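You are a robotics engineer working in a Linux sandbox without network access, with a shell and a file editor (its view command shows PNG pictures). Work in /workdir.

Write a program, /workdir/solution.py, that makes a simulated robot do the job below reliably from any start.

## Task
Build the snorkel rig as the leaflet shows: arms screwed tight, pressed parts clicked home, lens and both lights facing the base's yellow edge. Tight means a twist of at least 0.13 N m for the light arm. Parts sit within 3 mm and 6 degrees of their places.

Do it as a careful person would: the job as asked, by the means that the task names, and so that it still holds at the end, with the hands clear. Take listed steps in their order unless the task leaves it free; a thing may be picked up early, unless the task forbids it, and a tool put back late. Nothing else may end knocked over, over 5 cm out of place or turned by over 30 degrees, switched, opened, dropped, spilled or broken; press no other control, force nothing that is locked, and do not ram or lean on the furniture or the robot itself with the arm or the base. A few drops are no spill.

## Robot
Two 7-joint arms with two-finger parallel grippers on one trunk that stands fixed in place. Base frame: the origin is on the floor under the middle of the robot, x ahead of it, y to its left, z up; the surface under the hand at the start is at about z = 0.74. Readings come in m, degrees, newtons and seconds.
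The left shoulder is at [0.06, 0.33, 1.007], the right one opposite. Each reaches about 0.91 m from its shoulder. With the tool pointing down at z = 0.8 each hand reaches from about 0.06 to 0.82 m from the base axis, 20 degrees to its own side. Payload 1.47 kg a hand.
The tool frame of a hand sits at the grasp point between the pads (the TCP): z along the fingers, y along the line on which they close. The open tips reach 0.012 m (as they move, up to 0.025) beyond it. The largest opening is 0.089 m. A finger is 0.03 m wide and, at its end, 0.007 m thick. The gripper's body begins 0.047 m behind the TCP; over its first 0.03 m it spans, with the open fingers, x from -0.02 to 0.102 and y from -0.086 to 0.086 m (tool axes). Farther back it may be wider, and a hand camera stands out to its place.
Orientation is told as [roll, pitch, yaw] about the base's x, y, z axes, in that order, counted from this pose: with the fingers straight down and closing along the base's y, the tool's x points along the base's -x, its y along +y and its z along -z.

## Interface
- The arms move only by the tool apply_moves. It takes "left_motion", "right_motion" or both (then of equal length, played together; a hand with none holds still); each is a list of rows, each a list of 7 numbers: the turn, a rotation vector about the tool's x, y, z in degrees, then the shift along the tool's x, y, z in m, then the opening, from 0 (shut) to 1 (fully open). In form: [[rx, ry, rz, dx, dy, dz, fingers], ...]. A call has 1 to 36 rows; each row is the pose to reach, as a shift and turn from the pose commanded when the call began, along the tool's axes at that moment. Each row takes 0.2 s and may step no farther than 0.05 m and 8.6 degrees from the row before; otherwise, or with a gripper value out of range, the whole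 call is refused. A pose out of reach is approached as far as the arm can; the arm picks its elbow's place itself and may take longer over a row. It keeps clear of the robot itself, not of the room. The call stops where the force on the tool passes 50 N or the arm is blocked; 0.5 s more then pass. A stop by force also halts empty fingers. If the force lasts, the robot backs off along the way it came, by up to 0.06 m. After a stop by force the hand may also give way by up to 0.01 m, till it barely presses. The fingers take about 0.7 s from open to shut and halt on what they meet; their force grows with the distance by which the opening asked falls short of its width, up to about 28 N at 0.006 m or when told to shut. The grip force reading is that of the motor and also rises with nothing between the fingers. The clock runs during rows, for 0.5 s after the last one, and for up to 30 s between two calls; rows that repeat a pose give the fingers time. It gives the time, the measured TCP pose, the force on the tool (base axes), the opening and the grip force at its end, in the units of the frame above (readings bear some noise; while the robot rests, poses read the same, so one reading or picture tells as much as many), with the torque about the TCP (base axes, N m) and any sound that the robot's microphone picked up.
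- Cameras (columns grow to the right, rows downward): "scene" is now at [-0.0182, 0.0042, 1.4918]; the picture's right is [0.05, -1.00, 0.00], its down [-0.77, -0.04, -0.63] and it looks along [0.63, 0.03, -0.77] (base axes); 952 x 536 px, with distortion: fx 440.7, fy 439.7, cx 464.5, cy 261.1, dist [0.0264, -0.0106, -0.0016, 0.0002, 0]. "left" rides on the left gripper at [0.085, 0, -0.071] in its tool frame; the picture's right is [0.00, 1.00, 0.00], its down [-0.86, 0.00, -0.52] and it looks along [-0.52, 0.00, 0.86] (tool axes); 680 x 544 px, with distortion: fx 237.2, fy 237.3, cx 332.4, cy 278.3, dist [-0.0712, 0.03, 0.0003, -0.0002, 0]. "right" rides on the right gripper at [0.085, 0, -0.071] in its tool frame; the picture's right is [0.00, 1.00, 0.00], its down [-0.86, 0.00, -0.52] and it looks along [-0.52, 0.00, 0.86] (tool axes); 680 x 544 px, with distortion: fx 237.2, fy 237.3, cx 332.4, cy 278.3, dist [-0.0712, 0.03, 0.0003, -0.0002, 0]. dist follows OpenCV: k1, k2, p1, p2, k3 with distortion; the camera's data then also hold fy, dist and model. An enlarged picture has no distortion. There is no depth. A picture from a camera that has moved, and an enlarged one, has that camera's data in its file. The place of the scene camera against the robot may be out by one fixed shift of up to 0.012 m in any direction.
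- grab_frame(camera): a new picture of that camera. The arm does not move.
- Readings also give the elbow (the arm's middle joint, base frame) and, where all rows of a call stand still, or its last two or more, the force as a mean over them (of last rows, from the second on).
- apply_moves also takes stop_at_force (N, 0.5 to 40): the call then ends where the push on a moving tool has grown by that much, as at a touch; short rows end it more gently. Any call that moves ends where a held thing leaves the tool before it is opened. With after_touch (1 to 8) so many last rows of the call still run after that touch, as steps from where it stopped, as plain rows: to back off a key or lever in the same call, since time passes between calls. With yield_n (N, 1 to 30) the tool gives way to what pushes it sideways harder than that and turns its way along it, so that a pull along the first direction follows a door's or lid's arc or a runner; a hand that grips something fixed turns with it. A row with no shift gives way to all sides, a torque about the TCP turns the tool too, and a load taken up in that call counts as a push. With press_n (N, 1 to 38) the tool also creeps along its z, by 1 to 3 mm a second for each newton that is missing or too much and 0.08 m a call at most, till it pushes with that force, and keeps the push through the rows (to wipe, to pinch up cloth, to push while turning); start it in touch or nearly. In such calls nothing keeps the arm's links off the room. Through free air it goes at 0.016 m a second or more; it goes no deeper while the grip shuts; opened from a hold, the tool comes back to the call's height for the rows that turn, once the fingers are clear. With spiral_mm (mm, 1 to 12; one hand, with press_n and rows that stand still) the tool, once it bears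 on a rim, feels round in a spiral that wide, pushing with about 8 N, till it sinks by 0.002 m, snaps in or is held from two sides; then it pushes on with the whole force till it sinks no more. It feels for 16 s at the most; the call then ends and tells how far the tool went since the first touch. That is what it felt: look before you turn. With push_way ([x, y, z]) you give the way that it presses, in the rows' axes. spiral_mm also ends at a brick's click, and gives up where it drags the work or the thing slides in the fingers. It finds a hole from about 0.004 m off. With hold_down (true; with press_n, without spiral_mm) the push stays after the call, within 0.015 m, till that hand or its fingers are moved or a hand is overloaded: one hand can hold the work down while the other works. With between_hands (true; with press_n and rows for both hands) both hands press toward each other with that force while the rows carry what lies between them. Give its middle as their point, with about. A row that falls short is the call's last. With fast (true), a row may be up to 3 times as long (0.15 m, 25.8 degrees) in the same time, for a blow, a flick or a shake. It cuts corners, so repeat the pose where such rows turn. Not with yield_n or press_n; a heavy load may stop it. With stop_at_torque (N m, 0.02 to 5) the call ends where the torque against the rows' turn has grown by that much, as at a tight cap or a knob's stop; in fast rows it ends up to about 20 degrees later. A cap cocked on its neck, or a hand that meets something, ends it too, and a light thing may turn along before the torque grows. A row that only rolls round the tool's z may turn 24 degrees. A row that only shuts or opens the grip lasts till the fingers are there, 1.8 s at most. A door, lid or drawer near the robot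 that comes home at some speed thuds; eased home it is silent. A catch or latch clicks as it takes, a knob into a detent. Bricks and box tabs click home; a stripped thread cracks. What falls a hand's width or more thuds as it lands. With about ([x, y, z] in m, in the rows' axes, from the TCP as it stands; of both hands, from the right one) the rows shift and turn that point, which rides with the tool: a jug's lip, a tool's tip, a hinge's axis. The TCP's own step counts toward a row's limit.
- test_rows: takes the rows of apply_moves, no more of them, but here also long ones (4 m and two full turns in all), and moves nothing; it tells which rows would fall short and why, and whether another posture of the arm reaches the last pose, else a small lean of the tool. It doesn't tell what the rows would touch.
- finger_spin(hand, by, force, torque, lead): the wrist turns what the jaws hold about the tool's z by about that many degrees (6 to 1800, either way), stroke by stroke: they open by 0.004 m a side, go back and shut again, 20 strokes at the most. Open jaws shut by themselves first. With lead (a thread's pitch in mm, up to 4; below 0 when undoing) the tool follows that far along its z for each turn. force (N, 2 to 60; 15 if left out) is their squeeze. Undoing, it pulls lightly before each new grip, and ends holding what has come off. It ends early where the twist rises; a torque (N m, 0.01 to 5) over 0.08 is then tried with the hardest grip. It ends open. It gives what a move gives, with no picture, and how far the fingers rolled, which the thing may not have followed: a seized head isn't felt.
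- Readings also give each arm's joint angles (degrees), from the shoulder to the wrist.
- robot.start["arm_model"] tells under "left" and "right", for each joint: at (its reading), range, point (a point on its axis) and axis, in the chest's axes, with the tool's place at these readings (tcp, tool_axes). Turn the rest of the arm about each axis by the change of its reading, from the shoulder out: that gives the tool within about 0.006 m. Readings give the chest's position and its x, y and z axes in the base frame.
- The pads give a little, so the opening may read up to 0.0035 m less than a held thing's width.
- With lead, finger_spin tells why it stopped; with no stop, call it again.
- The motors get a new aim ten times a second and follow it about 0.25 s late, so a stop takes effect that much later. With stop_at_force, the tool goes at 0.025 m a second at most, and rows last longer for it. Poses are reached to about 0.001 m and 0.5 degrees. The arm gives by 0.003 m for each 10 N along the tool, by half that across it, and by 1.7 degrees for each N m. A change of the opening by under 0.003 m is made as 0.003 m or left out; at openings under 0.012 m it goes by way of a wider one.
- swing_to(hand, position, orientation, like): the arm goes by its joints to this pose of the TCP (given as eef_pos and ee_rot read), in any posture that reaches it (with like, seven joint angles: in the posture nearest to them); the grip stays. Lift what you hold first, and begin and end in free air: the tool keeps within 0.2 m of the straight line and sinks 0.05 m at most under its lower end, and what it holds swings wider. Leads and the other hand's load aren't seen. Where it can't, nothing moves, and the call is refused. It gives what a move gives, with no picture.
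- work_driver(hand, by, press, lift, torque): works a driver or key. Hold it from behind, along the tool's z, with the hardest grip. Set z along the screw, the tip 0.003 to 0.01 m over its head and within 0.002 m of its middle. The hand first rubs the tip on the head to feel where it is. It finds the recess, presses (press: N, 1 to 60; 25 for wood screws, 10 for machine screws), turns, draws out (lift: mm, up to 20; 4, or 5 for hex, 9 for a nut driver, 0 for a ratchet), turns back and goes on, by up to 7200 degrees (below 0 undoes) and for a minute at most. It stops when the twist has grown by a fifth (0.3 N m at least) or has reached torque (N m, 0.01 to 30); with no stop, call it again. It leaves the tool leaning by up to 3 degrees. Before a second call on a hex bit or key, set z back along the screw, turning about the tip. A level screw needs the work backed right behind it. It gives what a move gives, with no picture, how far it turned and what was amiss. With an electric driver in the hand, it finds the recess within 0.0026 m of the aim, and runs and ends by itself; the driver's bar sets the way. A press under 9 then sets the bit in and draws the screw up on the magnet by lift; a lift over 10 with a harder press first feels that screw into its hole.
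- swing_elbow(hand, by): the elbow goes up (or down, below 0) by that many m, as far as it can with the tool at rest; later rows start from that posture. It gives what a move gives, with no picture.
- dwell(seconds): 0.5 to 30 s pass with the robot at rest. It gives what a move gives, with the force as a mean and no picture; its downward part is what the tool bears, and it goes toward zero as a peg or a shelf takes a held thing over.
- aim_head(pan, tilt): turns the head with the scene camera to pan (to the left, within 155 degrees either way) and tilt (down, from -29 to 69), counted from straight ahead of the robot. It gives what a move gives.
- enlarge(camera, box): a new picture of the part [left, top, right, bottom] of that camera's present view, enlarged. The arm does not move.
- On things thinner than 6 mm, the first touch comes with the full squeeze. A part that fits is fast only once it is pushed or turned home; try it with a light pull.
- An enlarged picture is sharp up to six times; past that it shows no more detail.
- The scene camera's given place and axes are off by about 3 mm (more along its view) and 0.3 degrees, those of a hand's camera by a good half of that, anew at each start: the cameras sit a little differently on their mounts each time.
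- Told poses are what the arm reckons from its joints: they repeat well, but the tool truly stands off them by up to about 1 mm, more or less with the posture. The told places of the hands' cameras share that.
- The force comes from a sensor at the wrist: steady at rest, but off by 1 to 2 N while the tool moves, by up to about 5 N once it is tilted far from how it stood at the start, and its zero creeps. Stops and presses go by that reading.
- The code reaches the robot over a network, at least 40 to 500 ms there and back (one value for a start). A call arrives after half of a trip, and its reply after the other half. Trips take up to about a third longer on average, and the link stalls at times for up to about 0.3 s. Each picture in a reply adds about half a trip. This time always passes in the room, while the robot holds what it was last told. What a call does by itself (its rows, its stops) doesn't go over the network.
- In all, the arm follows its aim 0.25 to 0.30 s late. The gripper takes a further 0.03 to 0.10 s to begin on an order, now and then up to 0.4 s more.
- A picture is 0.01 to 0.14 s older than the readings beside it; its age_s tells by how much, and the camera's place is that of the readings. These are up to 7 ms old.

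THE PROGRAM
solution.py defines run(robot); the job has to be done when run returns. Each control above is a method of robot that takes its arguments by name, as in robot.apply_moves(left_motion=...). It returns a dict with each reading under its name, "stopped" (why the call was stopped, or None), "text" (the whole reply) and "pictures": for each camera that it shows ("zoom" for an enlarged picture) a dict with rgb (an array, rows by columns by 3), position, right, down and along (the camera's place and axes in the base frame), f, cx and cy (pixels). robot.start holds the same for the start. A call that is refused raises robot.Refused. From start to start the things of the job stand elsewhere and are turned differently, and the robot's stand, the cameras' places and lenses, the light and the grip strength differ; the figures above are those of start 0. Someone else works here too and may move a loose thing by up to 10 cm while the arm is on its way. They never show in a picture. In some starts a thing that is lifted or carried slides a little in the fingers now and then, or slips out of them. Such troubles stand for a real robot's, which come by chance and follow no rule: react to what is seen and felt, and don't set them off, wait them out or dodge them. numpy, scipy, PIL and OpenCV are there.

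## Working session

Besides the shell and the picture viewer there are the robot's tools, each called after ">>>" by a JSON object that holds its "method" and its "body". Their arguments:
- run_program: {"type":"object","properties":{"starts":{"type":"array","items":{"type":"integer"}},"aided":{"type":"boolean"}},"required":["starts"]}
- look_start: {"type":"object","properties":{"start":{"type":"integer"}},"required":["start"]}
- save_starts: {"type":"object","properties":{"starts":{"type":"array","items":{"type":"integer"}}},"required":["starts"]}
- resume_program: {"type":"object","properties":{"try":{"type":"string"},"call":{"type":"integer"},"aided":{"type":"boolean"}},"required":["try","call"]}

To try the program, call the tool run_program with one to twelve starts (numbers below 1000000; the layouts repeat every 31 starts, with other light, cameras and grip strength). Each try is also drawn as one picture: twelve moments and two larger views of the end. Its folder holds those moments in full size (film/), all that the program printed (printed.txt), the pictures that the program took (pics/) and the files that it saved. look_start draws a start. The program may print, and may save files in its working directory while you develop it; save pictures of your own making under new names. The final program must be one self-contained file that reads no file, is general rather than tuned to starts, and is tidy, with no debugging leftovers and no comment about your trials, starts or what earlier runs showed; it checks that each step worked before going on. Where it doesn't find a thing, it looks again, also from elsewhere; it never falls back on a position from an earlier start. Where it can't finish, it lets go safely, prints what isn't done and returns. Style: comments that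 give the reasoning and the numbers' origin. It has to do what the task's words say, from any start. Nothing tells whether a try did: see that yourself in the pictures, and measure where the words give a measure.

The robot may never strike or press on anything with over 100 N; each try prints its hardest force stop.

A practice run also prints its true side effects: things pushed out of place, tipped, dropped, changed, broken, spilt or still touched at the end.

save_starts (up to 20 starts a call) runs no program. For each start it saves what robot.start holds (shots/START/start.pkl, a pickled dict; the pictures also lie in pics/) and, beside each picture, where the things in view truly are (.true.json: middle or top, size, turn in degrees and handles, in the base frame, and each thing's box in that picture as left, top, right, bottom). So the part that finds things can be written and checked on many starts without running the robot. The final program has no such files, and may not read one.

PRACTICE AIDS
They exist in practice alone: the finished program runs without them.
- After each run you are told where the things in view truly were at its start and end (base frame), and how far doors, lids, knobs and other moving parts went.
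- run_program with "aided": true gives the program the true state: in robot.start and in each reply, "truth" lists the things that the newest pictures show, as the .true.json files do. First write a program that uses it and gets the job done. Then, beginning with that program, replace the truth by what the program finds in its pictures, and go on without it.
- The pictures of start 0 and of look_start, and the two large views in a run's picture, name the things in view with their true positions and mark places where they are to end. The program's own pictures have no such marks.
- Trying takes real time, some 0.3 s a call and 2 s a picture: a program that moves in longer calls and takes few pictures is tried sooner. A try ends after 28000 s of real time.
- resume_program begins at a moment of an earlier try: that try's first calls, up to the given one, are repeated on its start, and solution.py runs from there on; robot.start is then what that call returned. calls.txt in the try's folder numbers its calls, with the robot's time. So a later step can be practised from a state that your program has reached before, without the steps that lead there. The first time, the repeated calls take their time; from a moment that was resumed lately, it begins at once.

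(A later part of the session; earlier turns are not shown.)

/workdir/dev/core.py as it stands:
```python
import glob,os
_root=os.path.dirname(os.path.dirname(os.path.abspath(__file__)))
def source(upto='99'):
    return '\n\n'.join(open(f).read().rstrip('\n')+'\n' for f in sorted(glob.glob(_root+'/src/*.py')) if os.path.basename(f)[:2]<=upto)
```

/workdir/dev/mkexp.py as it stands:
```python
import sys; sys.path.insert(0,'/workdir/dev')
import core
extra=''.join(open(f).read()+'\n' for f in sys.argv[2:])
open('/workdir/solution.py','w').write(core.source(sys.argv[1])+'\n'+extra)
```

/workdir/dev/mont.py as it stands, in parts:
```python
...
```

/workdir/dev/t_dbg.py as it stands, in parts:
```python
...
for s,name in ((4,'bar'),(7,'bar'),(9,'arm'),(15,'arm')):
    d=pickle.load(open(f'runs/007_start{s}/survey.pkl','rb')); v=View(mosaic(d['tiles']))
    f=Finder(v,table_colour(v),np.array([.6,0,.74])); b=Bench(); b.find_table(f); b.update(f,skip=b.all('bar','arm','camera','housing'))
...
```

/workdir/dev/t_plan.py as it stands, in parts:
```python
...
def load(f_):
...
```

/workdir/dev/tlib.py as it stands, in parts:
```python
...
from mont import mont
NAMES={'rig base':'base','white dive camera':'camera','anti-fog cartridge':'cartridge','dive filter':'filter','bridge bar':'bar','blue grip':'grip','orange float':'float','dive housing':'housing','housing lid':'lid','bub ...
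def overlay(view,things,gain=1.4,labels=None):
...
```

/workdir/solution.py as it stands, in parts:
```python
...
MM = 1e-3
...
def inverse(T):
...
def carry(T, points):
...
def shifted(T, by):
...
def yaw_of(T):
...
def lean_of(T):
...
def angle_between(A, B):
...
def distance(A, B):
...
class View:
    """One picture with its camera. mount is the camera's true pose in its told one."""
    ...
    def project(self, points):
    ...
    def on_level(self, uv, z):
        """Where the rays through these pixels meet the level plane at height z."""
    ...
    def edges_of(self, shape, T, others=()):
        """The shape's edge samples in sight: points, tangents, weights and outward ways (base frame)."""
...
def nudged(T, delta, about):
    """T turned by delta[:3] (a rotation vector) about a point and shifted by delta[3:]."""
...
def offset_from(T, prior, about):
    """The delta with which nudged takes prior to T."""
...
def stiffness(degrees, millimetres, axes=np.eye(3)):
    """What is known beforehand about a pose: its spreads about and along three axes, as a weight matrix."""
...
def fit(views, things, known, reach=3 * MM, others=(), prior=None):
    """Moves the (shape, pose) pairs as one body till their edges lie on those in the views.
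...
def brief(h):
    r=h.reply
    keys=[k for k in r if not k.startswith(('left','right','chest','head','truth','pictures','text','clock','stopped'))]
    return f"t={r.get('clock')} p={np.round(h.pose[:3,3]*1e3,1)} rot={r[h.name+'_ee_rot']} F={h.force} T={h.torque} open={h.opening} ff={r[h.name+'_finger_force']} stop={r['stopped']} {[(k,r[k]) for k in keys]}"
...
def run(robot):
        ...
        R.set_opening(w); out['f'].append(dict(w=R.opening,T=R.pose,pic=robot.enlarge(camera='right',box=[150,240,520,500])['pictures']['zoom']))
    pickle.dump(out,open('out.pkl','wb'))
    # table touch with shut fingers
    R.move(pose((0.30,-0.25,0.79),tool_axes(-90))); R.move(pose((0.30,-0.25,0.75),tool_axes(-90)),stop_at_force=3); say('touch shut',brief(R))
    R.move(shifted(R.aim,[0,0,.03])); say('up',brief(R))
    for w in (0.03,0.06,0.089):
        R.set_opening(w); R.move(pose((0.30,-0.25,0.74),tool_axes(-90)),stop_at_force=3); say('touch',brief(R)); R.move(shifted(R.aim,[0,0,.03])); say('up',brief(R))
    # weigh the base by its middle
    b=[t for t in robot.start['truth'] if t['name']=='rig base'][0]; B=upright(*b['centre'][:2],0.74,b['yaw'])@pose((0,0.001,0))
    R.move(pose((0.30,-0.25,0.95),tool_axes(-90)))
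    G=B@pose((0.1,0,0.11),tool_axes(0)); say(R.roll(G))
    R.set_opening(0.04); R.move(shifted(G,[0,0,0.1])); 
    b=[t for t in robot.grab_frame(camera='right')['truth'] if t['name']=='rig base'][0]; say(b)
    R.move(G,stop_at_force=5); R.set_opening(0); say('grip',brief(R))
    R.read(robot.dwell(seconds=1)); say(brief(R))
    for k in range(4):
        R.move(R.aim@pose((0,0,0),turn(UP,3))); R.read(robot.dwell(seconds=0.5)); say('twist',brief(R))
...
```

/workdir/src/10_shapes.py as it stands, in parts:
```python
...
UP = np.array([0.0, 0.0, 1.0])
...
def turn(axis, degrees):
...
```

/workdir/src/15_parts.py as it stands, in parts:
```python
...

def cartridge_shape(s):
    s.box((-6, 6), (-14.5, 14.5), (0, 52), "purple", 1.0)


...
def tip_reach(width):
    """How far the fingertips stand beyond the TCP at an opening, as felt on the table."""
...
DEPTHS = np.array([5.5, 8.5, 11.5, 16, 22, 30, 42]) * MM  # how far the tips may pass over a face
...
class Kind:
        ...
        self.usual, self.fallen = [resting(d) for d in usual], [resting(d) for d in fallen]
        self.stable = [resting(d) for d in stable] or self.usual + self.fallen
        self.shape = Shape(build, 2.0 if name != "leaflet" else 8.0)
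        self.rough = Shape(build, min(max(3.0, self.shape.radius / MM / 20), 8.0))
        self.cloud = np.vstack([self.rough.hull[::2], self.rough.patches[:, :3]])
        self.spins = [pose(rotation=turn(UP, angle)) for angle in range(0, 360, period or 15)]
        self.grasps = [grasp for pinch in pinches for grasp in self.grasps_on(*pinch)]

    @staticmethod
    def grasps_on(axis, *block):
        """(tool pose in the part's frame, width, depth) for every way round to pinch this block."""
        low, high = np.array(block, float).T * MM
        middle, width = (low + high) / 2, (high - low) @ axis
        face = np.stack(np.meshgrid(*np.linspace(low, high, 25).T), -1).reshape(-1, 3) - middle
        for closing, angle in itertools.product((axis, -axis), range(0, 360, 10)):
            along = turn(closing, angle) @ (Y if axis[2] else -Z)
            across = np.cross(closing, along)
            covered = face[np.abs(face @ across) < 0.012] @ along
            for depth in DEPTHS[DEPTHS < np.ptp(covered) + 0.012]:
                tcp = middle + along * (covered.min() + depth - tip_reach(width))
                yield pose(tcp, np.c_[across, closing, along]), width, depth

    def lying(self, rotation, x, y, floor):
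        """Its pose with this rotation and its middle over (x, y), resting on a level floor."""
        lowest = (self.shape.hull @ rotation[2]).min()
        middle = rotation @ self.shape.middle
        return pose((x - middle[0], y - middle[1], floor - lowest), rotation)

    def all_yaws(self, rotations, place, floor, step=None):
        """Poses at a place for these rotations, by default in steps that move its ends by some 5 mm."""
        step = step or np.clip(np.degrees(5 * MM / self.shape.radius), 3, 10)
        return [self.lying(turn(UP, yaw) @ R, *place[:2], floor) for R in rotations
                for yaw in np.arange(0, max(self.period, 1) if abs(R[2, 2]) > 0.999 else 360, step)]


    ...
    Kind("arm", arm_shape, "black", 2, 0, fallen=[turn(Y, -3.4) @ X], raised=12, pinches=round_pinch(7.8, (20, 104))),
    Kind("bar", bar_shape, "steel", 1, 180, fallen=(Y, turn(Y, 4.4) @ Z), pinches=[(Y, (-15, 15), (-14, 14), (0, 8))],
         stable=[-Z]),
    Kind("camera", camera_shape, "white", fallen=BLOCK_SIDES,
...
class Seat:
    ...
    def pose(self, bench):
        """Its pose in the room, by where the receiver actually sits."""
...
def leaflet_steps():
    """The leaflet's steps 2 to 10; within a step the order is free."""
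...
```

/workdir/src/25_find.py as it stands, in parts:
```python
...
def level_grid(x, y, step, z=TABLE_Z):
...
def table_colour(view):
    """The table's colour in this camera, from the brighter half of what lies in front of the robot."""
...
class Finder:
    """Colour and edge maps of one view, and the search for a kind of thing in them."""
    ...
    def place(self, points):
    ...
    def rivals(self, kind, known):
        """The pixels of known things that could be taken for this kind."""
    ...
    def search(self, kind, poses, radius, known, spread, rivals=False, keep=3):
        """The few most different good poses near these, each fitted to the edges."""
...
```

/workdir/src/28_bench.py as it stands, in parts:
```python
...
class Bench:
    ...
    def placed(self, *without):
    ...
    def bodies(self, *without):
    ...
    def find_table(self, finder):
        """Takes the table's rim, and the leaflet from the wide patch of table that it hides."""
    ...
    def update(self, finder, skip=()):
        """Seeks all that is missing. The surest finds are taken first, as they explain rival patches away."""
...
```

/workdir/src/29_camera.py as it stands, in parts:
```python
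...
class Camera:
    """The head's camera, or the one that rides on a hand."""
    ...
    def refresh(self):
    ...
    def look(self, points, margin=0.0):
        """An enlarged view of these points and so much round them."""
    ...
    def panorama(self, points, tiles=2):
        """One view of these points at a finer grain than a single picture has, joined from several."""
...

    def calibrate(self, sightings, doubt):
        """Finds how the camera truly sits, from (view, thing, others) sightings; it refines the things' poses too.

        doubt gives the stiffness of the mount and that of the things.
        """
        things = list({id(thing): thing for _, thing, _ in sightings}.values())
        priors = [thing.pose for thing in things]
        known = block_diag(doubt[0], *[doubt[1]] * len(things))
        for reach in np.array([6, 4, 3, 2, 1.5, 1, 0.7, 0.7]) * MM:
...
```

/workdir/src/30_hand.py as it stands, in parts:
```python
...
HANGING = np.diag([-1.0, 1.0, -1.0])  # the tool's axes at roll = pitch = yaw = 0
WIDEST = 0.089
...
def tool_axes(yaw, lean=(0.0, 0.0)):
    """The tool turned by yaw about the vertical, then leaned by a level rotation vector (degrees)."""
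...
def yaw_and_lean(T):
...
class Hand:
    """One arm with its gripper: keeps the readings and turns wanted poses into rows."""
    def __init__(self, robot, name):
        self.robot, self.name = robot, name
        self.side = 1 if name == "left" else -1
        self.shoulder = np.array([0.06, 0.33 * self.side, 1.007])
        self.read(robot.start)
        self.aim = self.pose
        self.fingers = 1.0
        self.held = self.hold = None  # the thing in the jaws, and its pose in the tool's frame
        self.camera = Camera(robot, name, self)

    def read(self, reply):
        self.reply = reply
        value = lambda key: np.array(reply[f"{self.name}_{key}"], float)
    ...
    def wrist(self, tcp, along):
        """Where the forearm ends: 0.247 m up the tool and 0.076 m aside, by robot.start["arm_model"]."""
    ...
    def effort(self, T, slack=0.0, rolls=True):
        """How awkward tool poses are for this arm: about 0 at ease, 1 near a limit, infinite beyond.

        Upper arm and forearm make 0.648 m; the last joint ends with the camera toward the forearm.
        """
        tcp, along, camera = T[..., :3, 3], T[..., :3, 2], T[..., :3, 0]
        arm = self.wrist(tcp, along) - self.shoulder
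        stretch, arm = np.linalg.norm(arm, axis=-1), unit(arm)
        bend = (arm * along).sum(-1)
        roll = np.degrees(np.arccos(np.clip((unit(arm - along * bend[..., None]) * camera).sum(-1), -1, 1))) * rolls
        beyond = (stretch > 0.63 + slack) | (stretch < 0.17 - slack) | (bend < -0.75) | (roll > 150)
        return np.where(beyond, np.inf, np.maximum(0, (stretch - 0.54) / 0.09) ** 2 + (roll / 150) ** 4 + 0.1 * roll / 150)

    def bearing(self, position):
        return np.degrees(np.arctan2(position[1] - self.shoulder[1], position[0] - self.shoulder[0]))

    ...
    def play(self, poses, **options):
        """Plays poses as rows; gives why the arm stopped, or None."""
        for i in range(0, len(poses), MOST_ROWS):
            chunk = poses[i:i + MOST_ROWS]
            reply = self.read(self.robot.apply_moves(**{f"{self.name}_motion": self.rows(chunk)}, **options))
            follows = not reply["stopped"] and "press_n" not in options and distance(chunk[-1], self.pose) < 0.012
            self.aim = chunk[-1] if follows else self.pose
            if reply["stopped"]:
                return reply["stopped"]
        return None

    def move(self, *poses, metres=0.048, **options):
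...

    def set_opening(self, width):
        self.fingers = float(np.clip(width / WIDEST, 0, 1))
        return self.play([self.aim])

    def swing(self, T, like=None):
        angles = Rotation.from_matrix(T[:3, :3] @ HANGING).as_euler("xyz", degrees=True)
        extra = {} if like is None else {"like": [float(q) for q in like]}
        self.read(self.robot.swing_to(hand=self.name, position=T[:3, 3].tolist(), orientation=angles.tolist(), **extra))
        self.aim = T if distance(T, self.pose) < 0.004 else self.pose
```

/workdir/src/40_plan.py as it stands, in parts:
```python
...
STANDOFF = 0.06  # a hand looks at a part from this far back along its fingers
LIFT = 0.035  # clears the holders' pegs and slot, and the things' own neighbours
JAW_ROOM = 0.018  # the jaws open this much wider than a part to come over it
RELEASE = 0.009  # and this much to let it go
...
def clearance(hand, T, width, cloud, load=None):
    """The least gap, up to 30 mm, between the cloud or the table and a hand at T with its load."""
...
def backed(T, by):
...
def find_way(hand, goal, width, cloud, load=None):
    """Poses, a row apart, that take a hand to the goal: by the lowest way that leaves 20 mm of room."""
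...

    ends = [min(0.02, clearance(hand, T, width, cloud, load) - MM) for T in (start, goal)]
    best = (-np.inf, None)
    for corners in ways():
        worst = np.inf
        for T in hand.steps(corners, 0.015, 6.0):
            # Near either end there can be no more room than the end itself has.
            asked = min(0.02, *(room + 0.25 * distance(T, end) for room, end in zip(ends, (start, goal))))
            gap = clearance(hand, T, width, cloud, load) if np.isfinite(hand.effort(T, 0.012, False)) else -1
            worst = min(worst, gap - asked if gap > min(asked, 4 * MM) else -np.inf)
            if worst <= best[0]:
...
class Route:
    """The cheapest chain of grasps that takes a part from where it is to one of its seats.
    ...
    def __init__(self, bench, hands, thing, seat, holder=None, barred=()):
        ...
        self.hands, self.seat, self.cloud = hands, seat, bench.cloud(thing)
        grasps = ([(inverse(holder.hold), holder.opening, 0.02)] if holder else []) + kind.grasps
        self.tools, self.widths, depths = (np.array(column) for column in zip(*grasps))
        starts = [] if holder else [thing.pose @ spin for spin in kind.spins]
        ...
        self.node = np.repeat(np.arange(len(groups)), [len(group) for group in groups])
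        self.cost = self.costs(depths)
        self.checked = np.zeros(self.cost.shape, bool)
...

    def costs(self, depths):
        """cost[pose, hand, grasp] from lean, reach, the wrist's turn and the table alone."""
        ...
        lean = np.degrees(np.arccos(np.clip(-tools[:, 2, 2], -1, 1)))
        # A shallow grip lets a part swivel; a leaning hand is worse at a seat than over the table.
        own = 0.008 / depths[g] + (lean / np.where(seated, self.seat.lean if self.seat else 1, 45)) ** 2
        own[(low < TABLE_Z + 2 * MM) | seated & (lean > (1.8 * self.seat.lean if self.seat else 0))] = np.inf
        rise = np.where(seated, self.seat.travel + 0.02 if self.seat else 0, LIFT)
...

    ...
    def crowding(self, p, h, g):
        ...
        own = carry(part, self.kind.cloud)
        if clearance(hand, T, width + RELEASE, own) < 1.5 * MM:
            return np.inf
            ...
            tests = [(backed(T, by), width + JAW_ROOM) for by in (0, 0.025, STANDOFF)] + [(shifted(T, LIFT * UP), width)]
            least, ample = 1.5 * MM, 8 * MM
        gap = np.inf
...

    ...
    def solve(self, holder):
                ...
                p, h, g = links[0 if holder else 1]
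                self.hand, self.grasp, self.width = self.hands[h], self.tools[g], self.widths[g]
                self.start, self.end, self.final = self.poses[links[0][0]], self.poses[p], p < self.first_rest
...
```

```bash
cd /workdir && cat > dev/reach1.py <<'E'
exec(open('/workdir/dev/tlib.py').read()); exec(core.source('40'))
class Fake:
    def __init__(s,d): s.start=d
r=Fake(pickle.load(open('shots/0/start.pkl','rb'))); hands=[Hand(r,'left'),Hand(r,'right')]
for s in range(20):
    th={}
    for f in glob.glob(f'shots/{s}/pics/*.true.json')+glob.glob(f'shots/{s+31}/pics/*.true.json'):
        j=json.load(open(f)); j=j['things'] if isinstance(j,dict) else j
        for t in j: th[(t['name'],tuple(np.round(t['centre'],2)))]=t
    out=[]
    for t in th.values():
        n=NAMES.get(t['name'])
        if n in (None,'base','light'): continue
        k=KINDS[n]; R=turn(UP,t['yaw']); T=pose(np.array(t['centre'])-R@k.shape.middle,R)
        G=np.array([g[0] for g in k.grasps]); W=np.array([g[1] for g in k.grasps])
        tools=(np.array([T@sp for sp in k.spins])[:,None]@G).reshape(-1,4,4); W=np.tile(W,len(k.spins))
        low=tools[:,2,3]+tools[:,2,2]*tip_reach(W)-0.015*abs(tools[:,2,0])
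        ok=(-tools[:,2,2]>np.cos(np.radians(56)))&(low>0.742); tools=tools[ok]
        st=min(np.linalg.norm(h.wrist(tools[:,:3,3],tools[:,:3,2])-h.shoulder,axis=1).min() for h in hands)
        if st>0.605: out.append(f"{n}{t['centre']} yaw{t['yaw']:.0f} t{t['tilt']} st={st:.3f}")
    print(s,len(th),'; '.join(out))
E
python3 dev/reach1.py
```

```text
0 16 bar[0.748, 0.084, 0.762] yaw-91 t18 st=0.620
1 16 
2 16 
3 16 bar[0.799, 0.028, 0.762] yaw-82 t0 st=0.645; float[0.923, 0.396, 0.761] yaw18 t0 st=0.620
4 16 bar[0.723, -0.153, 0.748] yaw-102 t0 st=0.610
5 16 
6 16 
7 16 float[0.937, 0.333, 0.761] yaw31 t0 st=0.632
8 16 
9 16 
10 16 
11 16 
12 16 
13 16 bar[0.784, -0.045, 0.748] yaw91 t0 st=0.702
14 16 
15 16 bar[0.739, -0.052, 0.762] yaw-86 t0 st=0.616
16 16 bar[0.768, 0.038, 0.762] yaw-81 t0 st=0.610
17 16 bar[0.751, 0.038, 0.762] yaw-85 t0 st=0.606
18 16 
19 16 
```

```bash
cd /workdir && python3 - <<'E'
p='/workdir/src/15_parts.py'; s=open(p).read()
a=s.index('    @staticmethod\n    def grasps_on'); b=s.index('    def lying(self')
s=s[:a]+'''    @staticmethod
    def grasps_on(axis, *block):
        """(tool pose in the part's frame, width, firmness) for every way round to pinch this block.

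        Firmness is the depth of the grip; on a mere stub it counts half, and the stub may also
        lie near a corner of the pads, which lets a leaning hand reach down to it.
        """
        low, high = np.array(block, float).T * MM
        middle, width = (low + high) / 2, (high - low) @ axis
        face = np.stack(np.meshgrid(*np.linspace(low, high, 25).T), -1).reshape(-1, 3) - middle
        stub = (high - low).max() < 0.012
        for closing, angle, aside in itertools.product((axis, -axis), range(0, 360, 10), (-0.01, 0, 0.01) if stub else (0,)):
            along = turn(closing, angle) @ (Y if axis[2] else -Z)
            across = np.cross(closing, along)
            covered = face[np.abs(face @ across - aside) < 0.012] @ along
            for depth in DEPTHS[DEPTHS < np.ptp(covered) + 0.012]:
                tcp = middle + across * aside + along * (covered.min() + depth - tip_reach(width))
                yield pose(tcp, np.c_[across, closing, along]), width, min(depth, 6 * MM) / 2 if stub else depth

'''+s[b:]
s=s.replace('''fallen=(Y, turn(Y, 4.4) @ Z), pinches=[(Y, (-15, 15), (-14, 14), (0, 8))],
         stable=[-Z]),''','''fallen=(Y, turn(Y, 4.4) @ Z), stable=[-Z],
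         pinches=[(Y, (-15, 15), (-14, 14), (0, 8)), (X, (-4, 4), (0, 0), (8, 17))]),''')
open(p,'w').write(s)
p='/workdir/src/40_plan.py'; s=open(p).read()
s=s.replace("holder.opening, 0.02)]","holder.width, holder.firmness)]").replace("self.tools, self.widths, depths =","self.tools, self.widths, self.firmness =").replace("self.costs(depths)","self.costs()").replace("def costs(self, depths)","def costs(self)").replace("0.008 / depths[g]","0.008 / self.firmness[g]")
s=s.replace("own[(low < TABLE_Z + 2 * MM) | seated & (lean > (1.8 * self.seat.lean if self.seat else 0))] = np.inf","own[(low < TABLE_Z + 1.2 * MM) | seated & ((lean > 1.8 * easy + 3) | (self.firmness[g] < 5 * MM))] = np.inf")
s=s.replace("(lean / np.where(seated, self.seat.lean if self.seat else 1, 45)) ** 2","(lean / np.where(seated, easy, 45)) ** 2").replace("        # A shallow grip lets","        easy = self.seat.lean if self.seat else 1\n        # A shallow grip lets")
s=s.replace("own) < 1.5 * MM:","own) < 0.5 * MM:").replace("least, ample = 1.5 * MM, 8 * MM","least, ample = 1.2 * MM, 8 * MM")
s=s.replace("self.hand, self.grasp, self.width = self.hands[h], self.tools[g], self.widths[g]","self.hand, self.grasp, self.width, self.firm = self.hands[h], self.tools[g], self.widths[g], self.firmness[g]")
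open(p,'w').write(s)
p='/workdir/src/30_hand.py'; s=open(p).read()
s=s.replace("(stretch > 0.63 + slack)","(stretch > 0.638 + slack)")
s=s.replace('''        self.held = self.hold = None  # the thing in the jaws, and its pose in the tool's frame
''','''        self.held = self.hold = None  # the thing in the jaws, and its pose in the tool's frame
        self.width = self.firmness = None  # of that grasp
        # Out to its own side, where neither the hand nor the arm hides the table from the head.
        self.home = pose((0.26, 0.5 * self.side, 1.1), tool_axes(180 + 40 * self.side))
''')
s=s.replace('''    def set_opening(self''','''    def settle(self, T):
        """Goes to T and takes out the half millimetre by which the arm sticks short of its aim."""
        self.move(T, metres=0.015)
        for _ in range(3):
            miss = T[:3, 3] - self.pose[:3, 3]
            if np.linalg.norm(miss[:2]) < 0.2 * MM or np.linalg.norm(miss) > 3 * MM:
                break
            self.play([shifted(self.aim, 0.8 * miss)])

    def set_opening(self''')
open(p,'w').write(s)
p='/workdir/src/40_plan.py'; s=open(p).read()
s=s.replace("hand.effort(T, 0.012, False)","hand.effort(T, 0.004, False)")
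open(p,'w').write(s)
E
cat > src/50_work.py <<'E'
# ----------------------------------------------------------------------------------------------
# The work
# ----------------------------------------------------------------------------------------------

HOME_JOINTS = (0, -25, -35, 135, -15, 90, 0)  # elbow up and a little outward
CLOSE_FLAT = stiffness((0.7, 0.7, 5), (6, 6, 0.7))
CLOSE_ASKEW = stiffness(8, 7)


class Trouble(Exception):
    """A move didn't do what it should; the table is looked over and the step is taken up again."""


class Builder:
    def __init__(self, robot):
        self.robot, self.bench = robot, Bench()
        self.hands = [Hand(robot, name) for name in ("left", "right")]
        self.head = Camera(robot, "scene")
        self.barred = []

    # ---- Moving about

    def travel(self, hand, goal, *without):
        """Takes a hand through free air to a pose, after the other has gone home."""
        for other in self.hands:
            if other is not hand and distance(other.aim, other.home) > 0.02:
                self.go(other, other.home)
        self.go(hand, goal, *without)

    def go(self, hand, goal, *without):
        load = hand.held and (hand.held.kind.rough, hand.hold)
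        poses = find_way(hand, goal, hand.opening, self.bench.cloud(*without), load)
        if not poses:
            self.barred.append((hand, goal))
            raise Trouble("no free way")
        stopped = hand.play(poses)
        if stopped or distance(hand.pose, goal) > 0.006 or angle_between(hand.pose, goal) > 3:
            self.check_load(hand)
            self.barred.append((hand, goal))
            raise Trouble(f"the {hand.name} hand didn't get there ({stopped})")

    def check_load(self, hand):
        if hand.held and hand.opening < 0.5 * hand.width:
            name, hand.held = hand.held.kind.name, None
            raise Trouble(f"the {name} slipped out")

    def park(self):
        for hand in self.hands:
            if distance(hand.aim, hand.home) > 0.02:
                self.go(hand, hand.home)

    # ---- Looking

    def overview(self):
        zone = level_grid((0.2, 1.11), (-0.75, 0.76), 0.1).reshape(-1, 3)
        if self.bench.rim is not None:
            zone = np.vstack([np.c_[self.bench.rim, np.full(4, z)] for z in (TABLE_Z, TABLE_Z + 0.05)])
        return Finder(self.head.panorama(zone), self.head.table_rgb, np.array([0.6, 0, TABLE_Z]))

    def survey(self):
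        """Looks the table over with the head: forgets what is no longer there and seeks what is missing."""
        self.park()
        finder, bench = self.overview(), self.bench
        for thing in bench.placed():
            if thing.seat is None and thing.kind.name != "leaflet":
                others = bench.bodies(thing)
                T, _ = fit([finder.view], [thing.body], stiffness(1, 3), 3 * MM, others)
                score, in_sight = finder.score(thing.kind, T, others)
                if in_sight > 0.3 and (score < 0.45 or distance(T, thing.pose) > 0.008):
                    thing.loose = None
        bench.update(finder, [hand.held for hand in self.hands] + [t for t in bench.things if t.seat is not None])

    def inspect(self, hand, thing, radius=0.025):
        """Takes a loose thing's exact pose from the hand camera."""
        kind, before = thing.kind, thing.pose
        others = self.bench.bodies(thing)
        view = hand.camera.look(carry(before, kind.rough.hull), radius)
        finder = Finder(view, hand.camera.table_rgb, thing.middle, 1.2 * MM)
        askew = kind.name in ("light", "bar", "filter") or lean_of(before) > 3
        spread = CLOSE_ASKEW if askew else CLOSE_FLAT
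        fits = [fit([view], [thing.body], spread, 6 * MM, others)[0]]
        if radius > 0.01:
            rotations = [before[:3, :3]] + (kind.usual if kind.name == "light" else [])
            poses = kind.all_yaws(rotations, thing.middle, carry(before, kind.shape.hull)[:, 2].min())
            fits += finder.search(kind, poses, radius, others, spread, finder.rivals(kind, others))
        scores = [score * min(1.0, in_sight / 0.4) for score, in_sight in (finder.score(kind, T, others) for T in fits)]
        scores[0] += 0.02
        self.seen = (view, kind, fits[int(np.argmax(scores))], scores)
        if max(scores) < FOUND:
            thing.loose = None
            raise Trouble(f"the {kind.name} isn't where it was")
        best = fits[int(np.argmax(scores))]
        thing.loose = min((best @ spin for spin in kind.spins), key=lambda T: angle_between(T, before))
        return view

    def measure_hold(self, hand, views=None):
        """Takes from the hand camera how the part sits in the jaws; they let it slide and swivel only."""
        self.check_load(hand)
        kind, tool = hand.held.kind, hand.pose
        views = views or [hand.camera.look(carry(tool @ hand.hold, kind.rough.hull), 0.008)]
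        others = self.bench.bodies()
        spread = stiffness((1.5, 6, 1.5), (3, 1, 2), tool[:3, :3])
        pads = np.array([0, 0, tip_reach(hand.width) - 0.008])
        results = []
        for swivel, slide in [(0, 0), *itertools.product((0, -12, 12, -28, 28), (0, 0.008))][:1 if False else None]:
            T = tool @ nudged(hand.hold, np.r_[0, np.radians(swivel), 0, 0, 0, slide], pads)
            results.append(fit(views, [(kind.shape, T)], spread, 3 * MM, others))
            if results[0][1] > 0.7:
                break
        T, met = max(results, key=lambda result: result[1])
        self.seen = (views[0], kind, T, [r[1] for r in results])
        if met < 0.3:
            raise Trouble(f"the {kind.name} can't be made out in the hand")
        hand.hold = inverse(tool) @ T

    def calibrate(self, hand):
        """Finds how a hand's camera sits, from four sides of a well-known thing within easy reach."""
        choice = [thing for thing in self.bench.all("base", "lid", "float", "grip", "cartridge") if thing.pose is not None]
        ease = lambda thing: abs(np.linalg.norm((thing.middle - hand.shoulder)[:2]) - 0.4) - 0.1 * (thing.kind.name in ("base", "lid"))
        thing = min(choice, key=ease)
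        cloud, sightings = self.bench.cloud(), []
        for roll, ahead in ((-110, 0.0), (-35, 0.07), (40, -0.02), (115, 0.06)):
            axes = tool_axes(hand.bearing(thing.middle) + 180 + roll)
            poses = [pose((*thing.middle[:2], z), axes) @ pose((ahead, 0, 0)) for z in np.arange(0.85, 1.0, 0.02)]
            poses = [T for T in poses if np.isfinite(hand.effort(T)) and clearance(hand, T, WIDEST, cloud) > 0.028]
            if poses:
                self.travel(hand, poses[0])
                sightings.append((self.inspect(hand, thing), thing, self.bench.bodies(thing)))
        hand.camera.calibrate(sightings, (stiffness(0.17, 1.8), stiffness((0.05, 0.05, 3), (5, 5, 0.1))))
        return thing

    def set_up(self):
        for hand in self.hands:
            if hand.pose[2, 3] < 1.05:
                hand.move(shifted(hand.aim, UP * (1.05 - hand.pose[2, 3])))
            hand.swing(hand.home, HOME_JOINTS)
        self.robot.aim_head(pan=0, tilt=52)
        self.head.refresh()
        self.head.table_rgb = table_colour(self.head.whole)
        finder = self.overview()
        self.bench.find_table(finder)
        self.bench.update(finder)
        rough = {thing: thing.pose for thing in self.bench.placed()}
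        marks = [self.calibrate(hand) for hand in self.hands]
        # The head's camera may be out by 12 mm; the things that the hands have measured set it right.
        view = finder.view
        told = view.pose
        offset = np.mean([thing.pose[:3, 3] - rough[thing][:3, 3] for thing in marks], axis=0)
        self.head.mount = inverse(told) @ shifted(told, offset)
        self.head.calibrate([(view, thing, self.bench.bodies(thing)) for thing in marks], (stiffness(0.3, 9), stiffness(0.05, 0.2)))
        for thing, T in rough.items():
            if thing not in marks:
                middle = carry(T, thing.kind.shape.middle)
                pixel = View.project(finder.view, carry(view.pose @ inverse(told), middle))
                thing.loose = shifted(T, view.on_level(pixel, middle[2])[0] - middle)

    # ---- Taking and leaving

    def take(self, thing, seat):
        """Picks a loose thing up with the first grasp of its route to the seat; gives the hand."""
        for _ in range(4):
            route = Route(self.bench, self.hands, thing, seat, barred=self.barred)
            if not route.found:
                raise Trouble(f"no grasp takes the {thing.kind.name} home")
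            hand, thing.loose = route.hand, route.start
            if abs(hand.opening - route.width - JAW_ROOM) > 0.004 and distance(hand.aim, thing.pose) > 0.07:
                hand.fingers = min(1.0, (route.width + JAW_ROOM) / WIDEST)
            self.travel(hand, backed(thing.pose @ route.grasp, STANDOFF))
            hand.set_opening(route.width + JAW_ROOM)
            self.inspect(hand, thing)
            if distance(thing.pose, route.start) < 0.008 and angle_between(thing.pose, route.start) < 6:
                break
        grasp = thing.pose @ route.grasp
        hand.move(backed(grasp, 0.04))
        hand.move(grasp, stop_at_force=4)
        try:
            if distance(hand.pose, grasp) > 0.003:
                self.barred.append((hand, backed(grasp, 0)))
                raise Trouble(f"the hand met something over the {thing.kind.name}")
            self.inspect(hand, thing, 0.008)
            if distance(thing.pose @ route.grasp, hand.pose) > 0.005:
                raise Trouble(f"the {thing.kind.name} has moved")
            hand.settle(thing.pose @ route.grasp)
            hand.set_opening(0)
            if abs(hand.opening - route.width) > 0.005:
                hand.set_opening(route.width + JAW_ROOM)
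                raise Trouble(f"the jaws missed the {thing.kind.name}")
        except Trouble:
            hand.move(backed(hand.aim, STANDOFF), metres=0.02)
            raise
        hand.held, hand.hold, hand.width, hand.firmness = thing, inverse(route.grasp), route.width, route.firm
        thing.loose = None
        hand.move(shifted(hand.aim, LIFT * UP), metres=0.01)
        self.measure_hold(hand)
        return hand

    def let_go(self, hand, room=RELEASE):
        hand.set_opening(hand.width + room)
        hand.held = None
        hand.move(backed(hand.aim, 0.05), metres=0.015)

    def put_down(self, hand, place):
        thing = hand.held
        self.travel(hand, shifted(place @ inverse(hand.hold), 0.025 * UP))
        self.measure_hold(hand)
        tool = place @ inverse(hand.hold)
        hand.move(shifted(tool, 0.006 * UP), metres=0.015)
        hand.move(shifted(tool, -0.003 * UP), metres=0.0015, stop_at_force=2)
        self.check_load(hand)
        thing.loose = shifted(place, (hand.pose[:3, 3] - tool[:3, 3]) * (1, 1, 0))
        self.let_go(hand, JAW_ROOM)

    # ---- Mounting

    def sight(self, hand, seat, spin):
        """Measures the part in the hand and its seat in the same pictures; gives the tool pose that seats it."""
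        bench, kind = self.bench, hand.held.kind
        held = carry(hand.pose @ hand.hold, kind.rough.hull)
        home = carry(seat.pose(bench), kind.rough.hull)
        points = np.vstack([held, home[home[:, 2] > held[:, 2].min() - 0.07]])
        ends = [points] if kind.name != "bar" else [points[side * carry(inverse(bench.base.pose), points)[:, 0] > 0.05] for side in (-1, 1)]
        views = [hand.camera.look(part, 0.012) for part in ends]
        self.measure_hold(hand, views)
        self.seen_hold = self.seen
        load = (kind.shape, hand.pose @ hand.hold)
        rig = [thing for thing in bench.placed() if thing is bench.base or thing.seat is not None]
        others = [load, *bench.bodies(*rig)]
        T, met = fit(views, [thing.body for thing in rig], stiffness((0.1, 0.1, 1.5), (3, 3, 0.4)), 4 * MM, others)
        self.seen = (views, rig, met)
        if met < 0.3:
            raise Trouble("the base isn't where it was")
        bench.base.loose = T
        if seat.receiver:
            receiver = seat.receiver.thing
            T, met = fit(views, [receiver.body], stiffness((0.3, 0.3, 1), (0.7, 0.7, 0.3)), 1.5 * MM, [load, *bench.bodies(receiver)])
            if met > 0.4:
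                receiver.seat = inverse(bench.base.pose) @ T
        return seat.pose(bench) @ spin @ inverse(hand.hold)

    def mount(self, hand, seat, end):
        thing = hand.held
        spin = inverse(seat.pose(self.bench)) @ end
        self.travel(hand, shifted(end @ inverse(hand.hold), (seat.travel + 0.022) * UP))
        tool = self.sight(hand, seat, spin)
        for _ in range(3):
            over = shifted(tool, (seat.travel + 0.006) * UP)
            hand.settle(over)
            tool = self.sight(hand, seat, spin)
            if np.linalg.norm((tool - hand.pose)[:2, 3]) < 0.5 * MM and angle_between(tool, hand.pose) < 0.8:
                break
        hand.settle(shifted(tool, (seat.travel + 0.002) * UP))
        self.push_home(hand, seat, tool)
        thing.seat, seat.thing = inverse(self.bench.base.pose) @ seat.pose(self.bench), thing
        self.let_go(hand)
        self.verify(hand, seat)

    def push_home(self, hand, seat, tool):
        down = -(hand.pose[2, 3] - tool[2, 3] - seat.short + (0 if seat.short else 0.003)) * UP
        hand.move(shifted(hand.aim, down), metres=0.004, stop_at_force=6)

    def verify(self, hand, seat):
        thing = seat.thing
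        view = hand.camera.look(carry(thing.pose, thing.kind.rough.hull), 0.015)
        T, met = fit([view], [thing.body], stiffness(2, 2), 4 * MM, self.bench.bodies(thing))
        self.seen = (view, thing.kind, T, [met])
        return T, met

    def fill(self, seat):
        """Brings a part to this seat, by way of the table where it has to."""
        bench = self.bench
        loose = [thing for thing in bench.all(seat.kind.name) if thing.loose is not None]
        if not loose:
            raise Trouble(f"no {seat.kind.name} in sight")
        thing = min(loose, key=lambda thing: distance(thing.pose, seat.pose(bench)))
        for _ in range(5):
            hand = self.take(thing, seat)
            route = Route(bench, self.hands, thing, seat, hand, self.barred)
            if not route.found:
                raise Trouble("no way on")
            if route.final:
                return self.mount(hand, seat, route.end)
            self.put_down(hand, route.end)

    def build(self):
        self.set_up()
        for step in leaflet_steps():
            for seat in step:
                for _ in range(4):
                    try:
                        self.fill(seat)
                        break
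                    except Trouble as trouble:
                        print(trouble)
                        for hand in self.hands:
                            if hand.held:
                                route = Route(self.bench, self.hands, hand.held, None, hand)
                                self.put_down(hand, route.end)
                        self.survey()
                else:
                    return


def run(robot):
    Builder(robot).build()
E
cat > dev/trace.py <<'E'
# ---- dev tracing (never part of the final file)
import pickle as _pk, time as _tm, traceback as _tb, os as _os
from PIL import Image as _Im, ImageDraw as _Dr
_LOG=open('log.txt','w'); _S=dict(t=0,n=0,calls=0,b=None); _os.makedirs('ov',exist_ok=True)
np.set_printoptions(suppress=True,linewidth=250)
def say(*a): print(f"[{_S['t']:.0f}s c{_S['calls']}]",*a,file=_LOG,flush=True)
def mm(v): return np.round(np.asarray(v)*1e3,1)
def fp(T): return 'None' if T is None else f"{mm(T[:3,3])}y{yaw_of(T):.1f}l{lean_of(T):.1f}"
def ft(T): y,l=yaw_and_lean(T); return f"{mm(T[:3,3])}y{y:.0f}l{np.round(l)}"
def fd(A,B): d=offset_from(A,B,B[:3,3]); return f"d{mm(d[3:])}r{np.degrees(d[:3]).round(1)}"
_NAMES={'rig base':'base','white dive camera':'camera','anti-fog cartridge':'cartridge','dive filter':'filter','bridge bar':'bar','blue grip':'grip','orange float':'float','dive housing':'housing','housing lid':'lid','bubble level':'level','light arm':'arm','dive light':'light'}
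class _Robot:
    def __init__(s,r): s._r=r
    def __getattr__(s,k):
        f=getattr(s._r,k)
        if k in('start','Refused'): return f
        def g(**kw):
            _S['calls']+=1
            r=f(**kw); _S['t']=r.get('clock',_S['t']) or _S['t']
            if 'truth' in r: _S['truth']=r['truth']
            if k in('apply_moves','finger_spin','swing_to','dwell'):
                h=kw.get('hand') or ('left' if 'left_motion' in kw else 'right'); o={a:b for a,b in kw.items() if not a.endswith('_motion') and a not in('position','orientation','like','hand')}
                extra={a:b for a,b in r.items() if not a.startswith(('left','right','chest','head','truth','pictures','text','clock','stopped'))}
                if o or r['stopped'] or extra or k!='apply_moves' or _S.get('all'):
                    say(f"   {k} {h[0]} {o} -> p{mm(r[h+'_eef_pos'])} F{r[h+'_wrist_force']} T{r[h+'_wrist_torque']} w{r[h+'_opening']*1e3:.1f} stop={r['stopped']} {extra or ''}")
                    if k=='finger_spin' or 'spiral_mm' in kw or 'press_n' in kw: say('      text:',[l for l in r['text'].split('\n') if not l.startswith(('left','right','chest','head','truth','clock'))][:6])
            return r
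        return g
def _save(view,things,tag):
    im=_Im.fromarray((view.rgb*1.4).clip(0,255).astype('uint8')); d=_Dr.Draw(im)
    for i,(s,T) in enumerate(things):
        p,a,w,o=view.edges_of(s,T,[*things[:i],*things[i+1:]])
        for (u,v),oo in zip(view.project(p),o): d.rectangle([u,v,u+1,v+1] if view.size[0]<900 else [u,v,u,v],fill=(0,255,255) if oo.any() else (255,0,255))
    _S['n']+=1; d.text((4,16),f"{_S['n']} {tag}",fill=(255,255,0)); im.save(f"ov/{_S['n']:03d}_{tag}.jpg",quality=88); return f"#{_S['n']}"
def _wrap(cls,name,before=None,after=None):
    f=getattr(cls,name)
    def g(self,*a,**k):
        c=before(self,*a) if before else None; err=r=None
        try: r=f(self,*a,**k); return r
        except Trouble as e: err=e; raise
        finally:
            try: after and after(self,c,r,err,*a)
            except Exception: say('trace error',_tb.format_exc()[-300:])
    setattr(cls,name,g)
def _truth_err(kind,T):
    c=[t for t in _S.get('truth',[]) if _NAMES.get(t['name'])==kind.name]
    if not c or T is None: return ''
    m=carry(T,kind.shape.middle); t=min(c,key=lambda t:np.linalg.norm(m-t['centre']))
    return f"err{mm(m-t['centre'])} yaw{t['yaw']} tilt{t['tilt']}" if np.linalg.norm(m-t['centre'])<.04 else ''
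def _a_inspect(s,c,r,e,hand,thing,*a):
    v,k,T,sc=s.seen; say('inspect',k.name,hand.name[0],fp(T),fd(T,c),np.round(sc,2),_truth_err(k,T),e or '',_save(v,[(k.shape,T)],'in_'+k.name))
def _a_hold(s,c,r,e,hand,*a):
    if not hand.held: return say('hold',e)
    v,k,T,sc=s.seen; say('hold',k.name,f'w{hand.opening*1e3:.1f}',fd(hand.hold,c),np.round(sc,2),_truth_err(k,T),e or '','' if a else _save(v,[(k.shape,T)],'hold_'+k.name))
def _a_sight(s,c,r,e,hand,seat,spin):
    if not hand.held or not isinstance(s.seen[0],list): return
    vs,rig,met=s.seen; say('sight base',fd(s.bench.base.pose,c),f'met{met:.2f}','recv '+fd(seat.receiver.thing.seat,seat.receiver.place) if seat.receiver else '','tool-pose',fd(r,hand.pose) if r is not None else e,[_save(v,[(hand.held.kind.shape,hand.pose@hand.hold)]+[t.body for t in rig],'sight_'+seat.kind.name) for v in vs])
def _a_verify(s,c,r,e,hand,seat):
    v,k,T,sc=s.seen; say('verify',k.name,fd(inverse(s.bench.base.pose)@T,seat.place@min(k.spins,key=lambda sp:angle_between(s.bench.base.pose@sp,T))),np.round(sc,2),_truth_err(k,T),e or '',_save(v,[(k.shape,T)],'ver_'+k.name))
def _a_route(s,c,r,e,bench,hands,thing,seat,holder=None,*a):
    say('route',thing.kind.name,'held' if holder else '',f'{_tm.process_time()-c:.1f}s n={s.checked.sum()}',' '.join(f"{hands[h].name[0]}{lean_of(s.poses[p]@s.tools[g]@pose(rotation=HANGING)):.0f}({s.cost[p,h,g]:.1f})d{1e3*s.firmness[g]:.0f}w{s.widths[g]*1e3:.0f}" for p,h,g in s.links) if s.found else 'NONE')
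def _a_update(s,c,r,e,finder,*a):
    say('update',f'{_tm.process_time()-c[0]:.1f}s','new:',[(t.kind.name,round(float(getattr(t,'score',0)),2),fp(t.pose)) if len(c[1])<8 else (t.kind.name,round(float(getattr(t,'score',0)),2)) for t in c[1] if t.seat is None],_save(finder.view,s.bodies(),'survey'))
    if not _os.path.exists('survey.pkl'):
        v=finder.view; _pk.dump(dict(pic=dict(rgb=v.rgb,position=v.told[:3,3],right=v.told[:3,0],down=v.told[:3,1],along=v.told[:3,2],f=v.focal[0],cx=v.centre[0],cy=v.centre[1]),truth=_S.get('truth',[])),open('survey.pkl','wb'))
_wrap(Builder,'inspect',lambda s,h,t,*a:t.pose,_a_inspect)
_wrap(Builder,'measure_hold',lambda s,h,*a:h.hold,_a_hold)
_wrap(Builder,'sight',lambda s,*a:s.bench.base.pose,_a_sight)
_wrap(Builder,'verify',None,_a_verify)
_wrap(Builder,'fill',lambda s,seat:say('=====',seat.kind.name,mm(seat.place[:3,3]),f'cpu{_tm.process_time():.0f}'),lambda s,c,r,e,seat:e and say('TROUBLE',e))
_wrap(Builder,'go',lambda s,*a:_S['t'],lambda s,c,r,e,h,goal,*a:say('go',h.name[0],ft(goal),f"{_S['t']-c:.0f}s q{h.joints.round().astype(int)} el{mm(h.reply[h.name+'_elbow']).astype(int)}",e or ''))
_wrap(Builder,'set_up',None,lambda s,c,r,e:say('set up',[(t.kind.name,_truth_err(t.kind,t.pose)[3:].split(' yaw')[0]) for t in s.bench.placed() if _truth_err(t.kind,t.pose)]))
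_wrap(Route,'__init__',lambda *a:_tm.process_time(),_a_route)
_wrap(Bench,'update',lambda s,*a:(_tm.process_time(),[t for t in s.things if t.pose is None]),_a_update)
_wrap(Camera,'calibrate',None,lambda s,c,r,e,*a:say('mount',s.name,fd(s.mount,np.eye(4))))
_run=run
def run(robot):
    try: _run(_Robot(robot))
    except Exception: say(_tb.format_exc()); print('EXC',_tb.format_exc()[-200:])
    say('end',f'cpu{_tm.process_time():.0f}')
E
cat > dev/exp2.py <<'E'
def _push(self,hand,seat,tool):
    rel=lambda tag:say('  PUSH',tag,fd(hand.pose,tool),hand.force)
    rel('start')
    down=-(hand.pose[2,3]-tool[2,3]-seat.short+(0 if seat.short else 0.003))*UP
    hand.move(shifted(hand.aim,down),metres=0.004,stop_at_force=5); rel('guarded')
    way=[float(x) for x in hand.aim[:3,:3].T@-UP]
    if hand.pose[2,3]-tool[2,3]>max(seat.short+.004,seat.travel-.004) and seat.kind.name!='arm':
        hand.play([hand.aim]*3,press_n=10,spiral_mm=3,push_way=way); rel('spiral')
        if hand.pose[2,3]-tool[2,3]>seat.short+.004:
            hand.move(pose((*hand.aim[:2,3],tool[2,3]+seat.short-.002),hand.aim[:3,:3]),metres=0.004,stop_at_force=6); rel('guarded2')
    if seat.kind.name=='arm':
        for k in range(4):
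            r=hand.read(self.robot.finger_spin(hand=hand.name,by=1080,lead=1.25,torque=0.2)); hand.aim=hand.pose; rel('spin')
            if r['stopped'] or 'tight' in r['text'] or 'twist' in r['text']: break
    elif not seat.short:
        for n in (12,25):
            hand.play([hand.aim]*6,press_n=n,push_way=way); rel(f'press{n}')
        hand.move(shifted(hand.aim,0.005*UP),metres=0.002); rel('ease')
Builder.push_home=_push
E
python3 dev/mkexp.py 50 dev/exp2.py dev/trace.py && python3 -c "import ast;ast.parse(open('solution.py').read())" && python3 dev/t_plan.py runs/007_start{0,3}/survey.pkl | grep -E "bar|float|light|runs"
```

```text
{'leaflet': 0, 'base': 0, 'float': 392, 'grip': 400, 'lid': 996, 'cartridge': 964, 'level': 320, 'light': 838, 'filter': 904, 'board': 0, 'stand': 0, 'rest': 0, 'arm': 392, 'bar': 1212, 'camera': 1004, 'housing': 984}
runs/007_start0/survey.pkl 15482
  bar        6.9s n= 745 l15(3.8)d3w8 l30(3.4) | l0(2.3)d6w28 l0(1.5) |
  float      0.3s n=  54 r10(0.4)d22w46 r10(0.7) |
  float      0.3s n=  41 l0(0.4)d22w46 l0(0.4) |
  float      0.1s n=   2 r10(1.0)d30w46 r10(0.6) |
  float      0.1s n=   2 l20(1.1)d30w46 l20(1.5) |
  light      0.1s n=   4 l39(1.3)d22w62 l40(2.0) |
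  light      0.1s n=   6 l38(1.7)d16w62 l20(0.9) |
runs/007_start3/survey.pkl 15482
  bar        7.7s n= 766 l34(4.0)d3w8 l30(3.5) | l0(2.3)d6w28 l0(1.5) |
  float      0.2s n=  26 l10(0.5)d22w46 l10(0.7) |
  float      0.2s n=  30 r0(0.4)d22w46 r0(0.5) |
  float      0.2s n=  13 l50(3.1)d12w46 l50(1.9) | l0(0.3)d30w46 l0(0.3) |
  float      0.1s n=   2 r0(0.4)d30w46 r0(0.4) |
  light      0.1s n=  12 l30(1.3)d16w62 l50(3.0) |
  light      0.1s n=   2 l12(0.7)d30w62 l30(1.2) |
```

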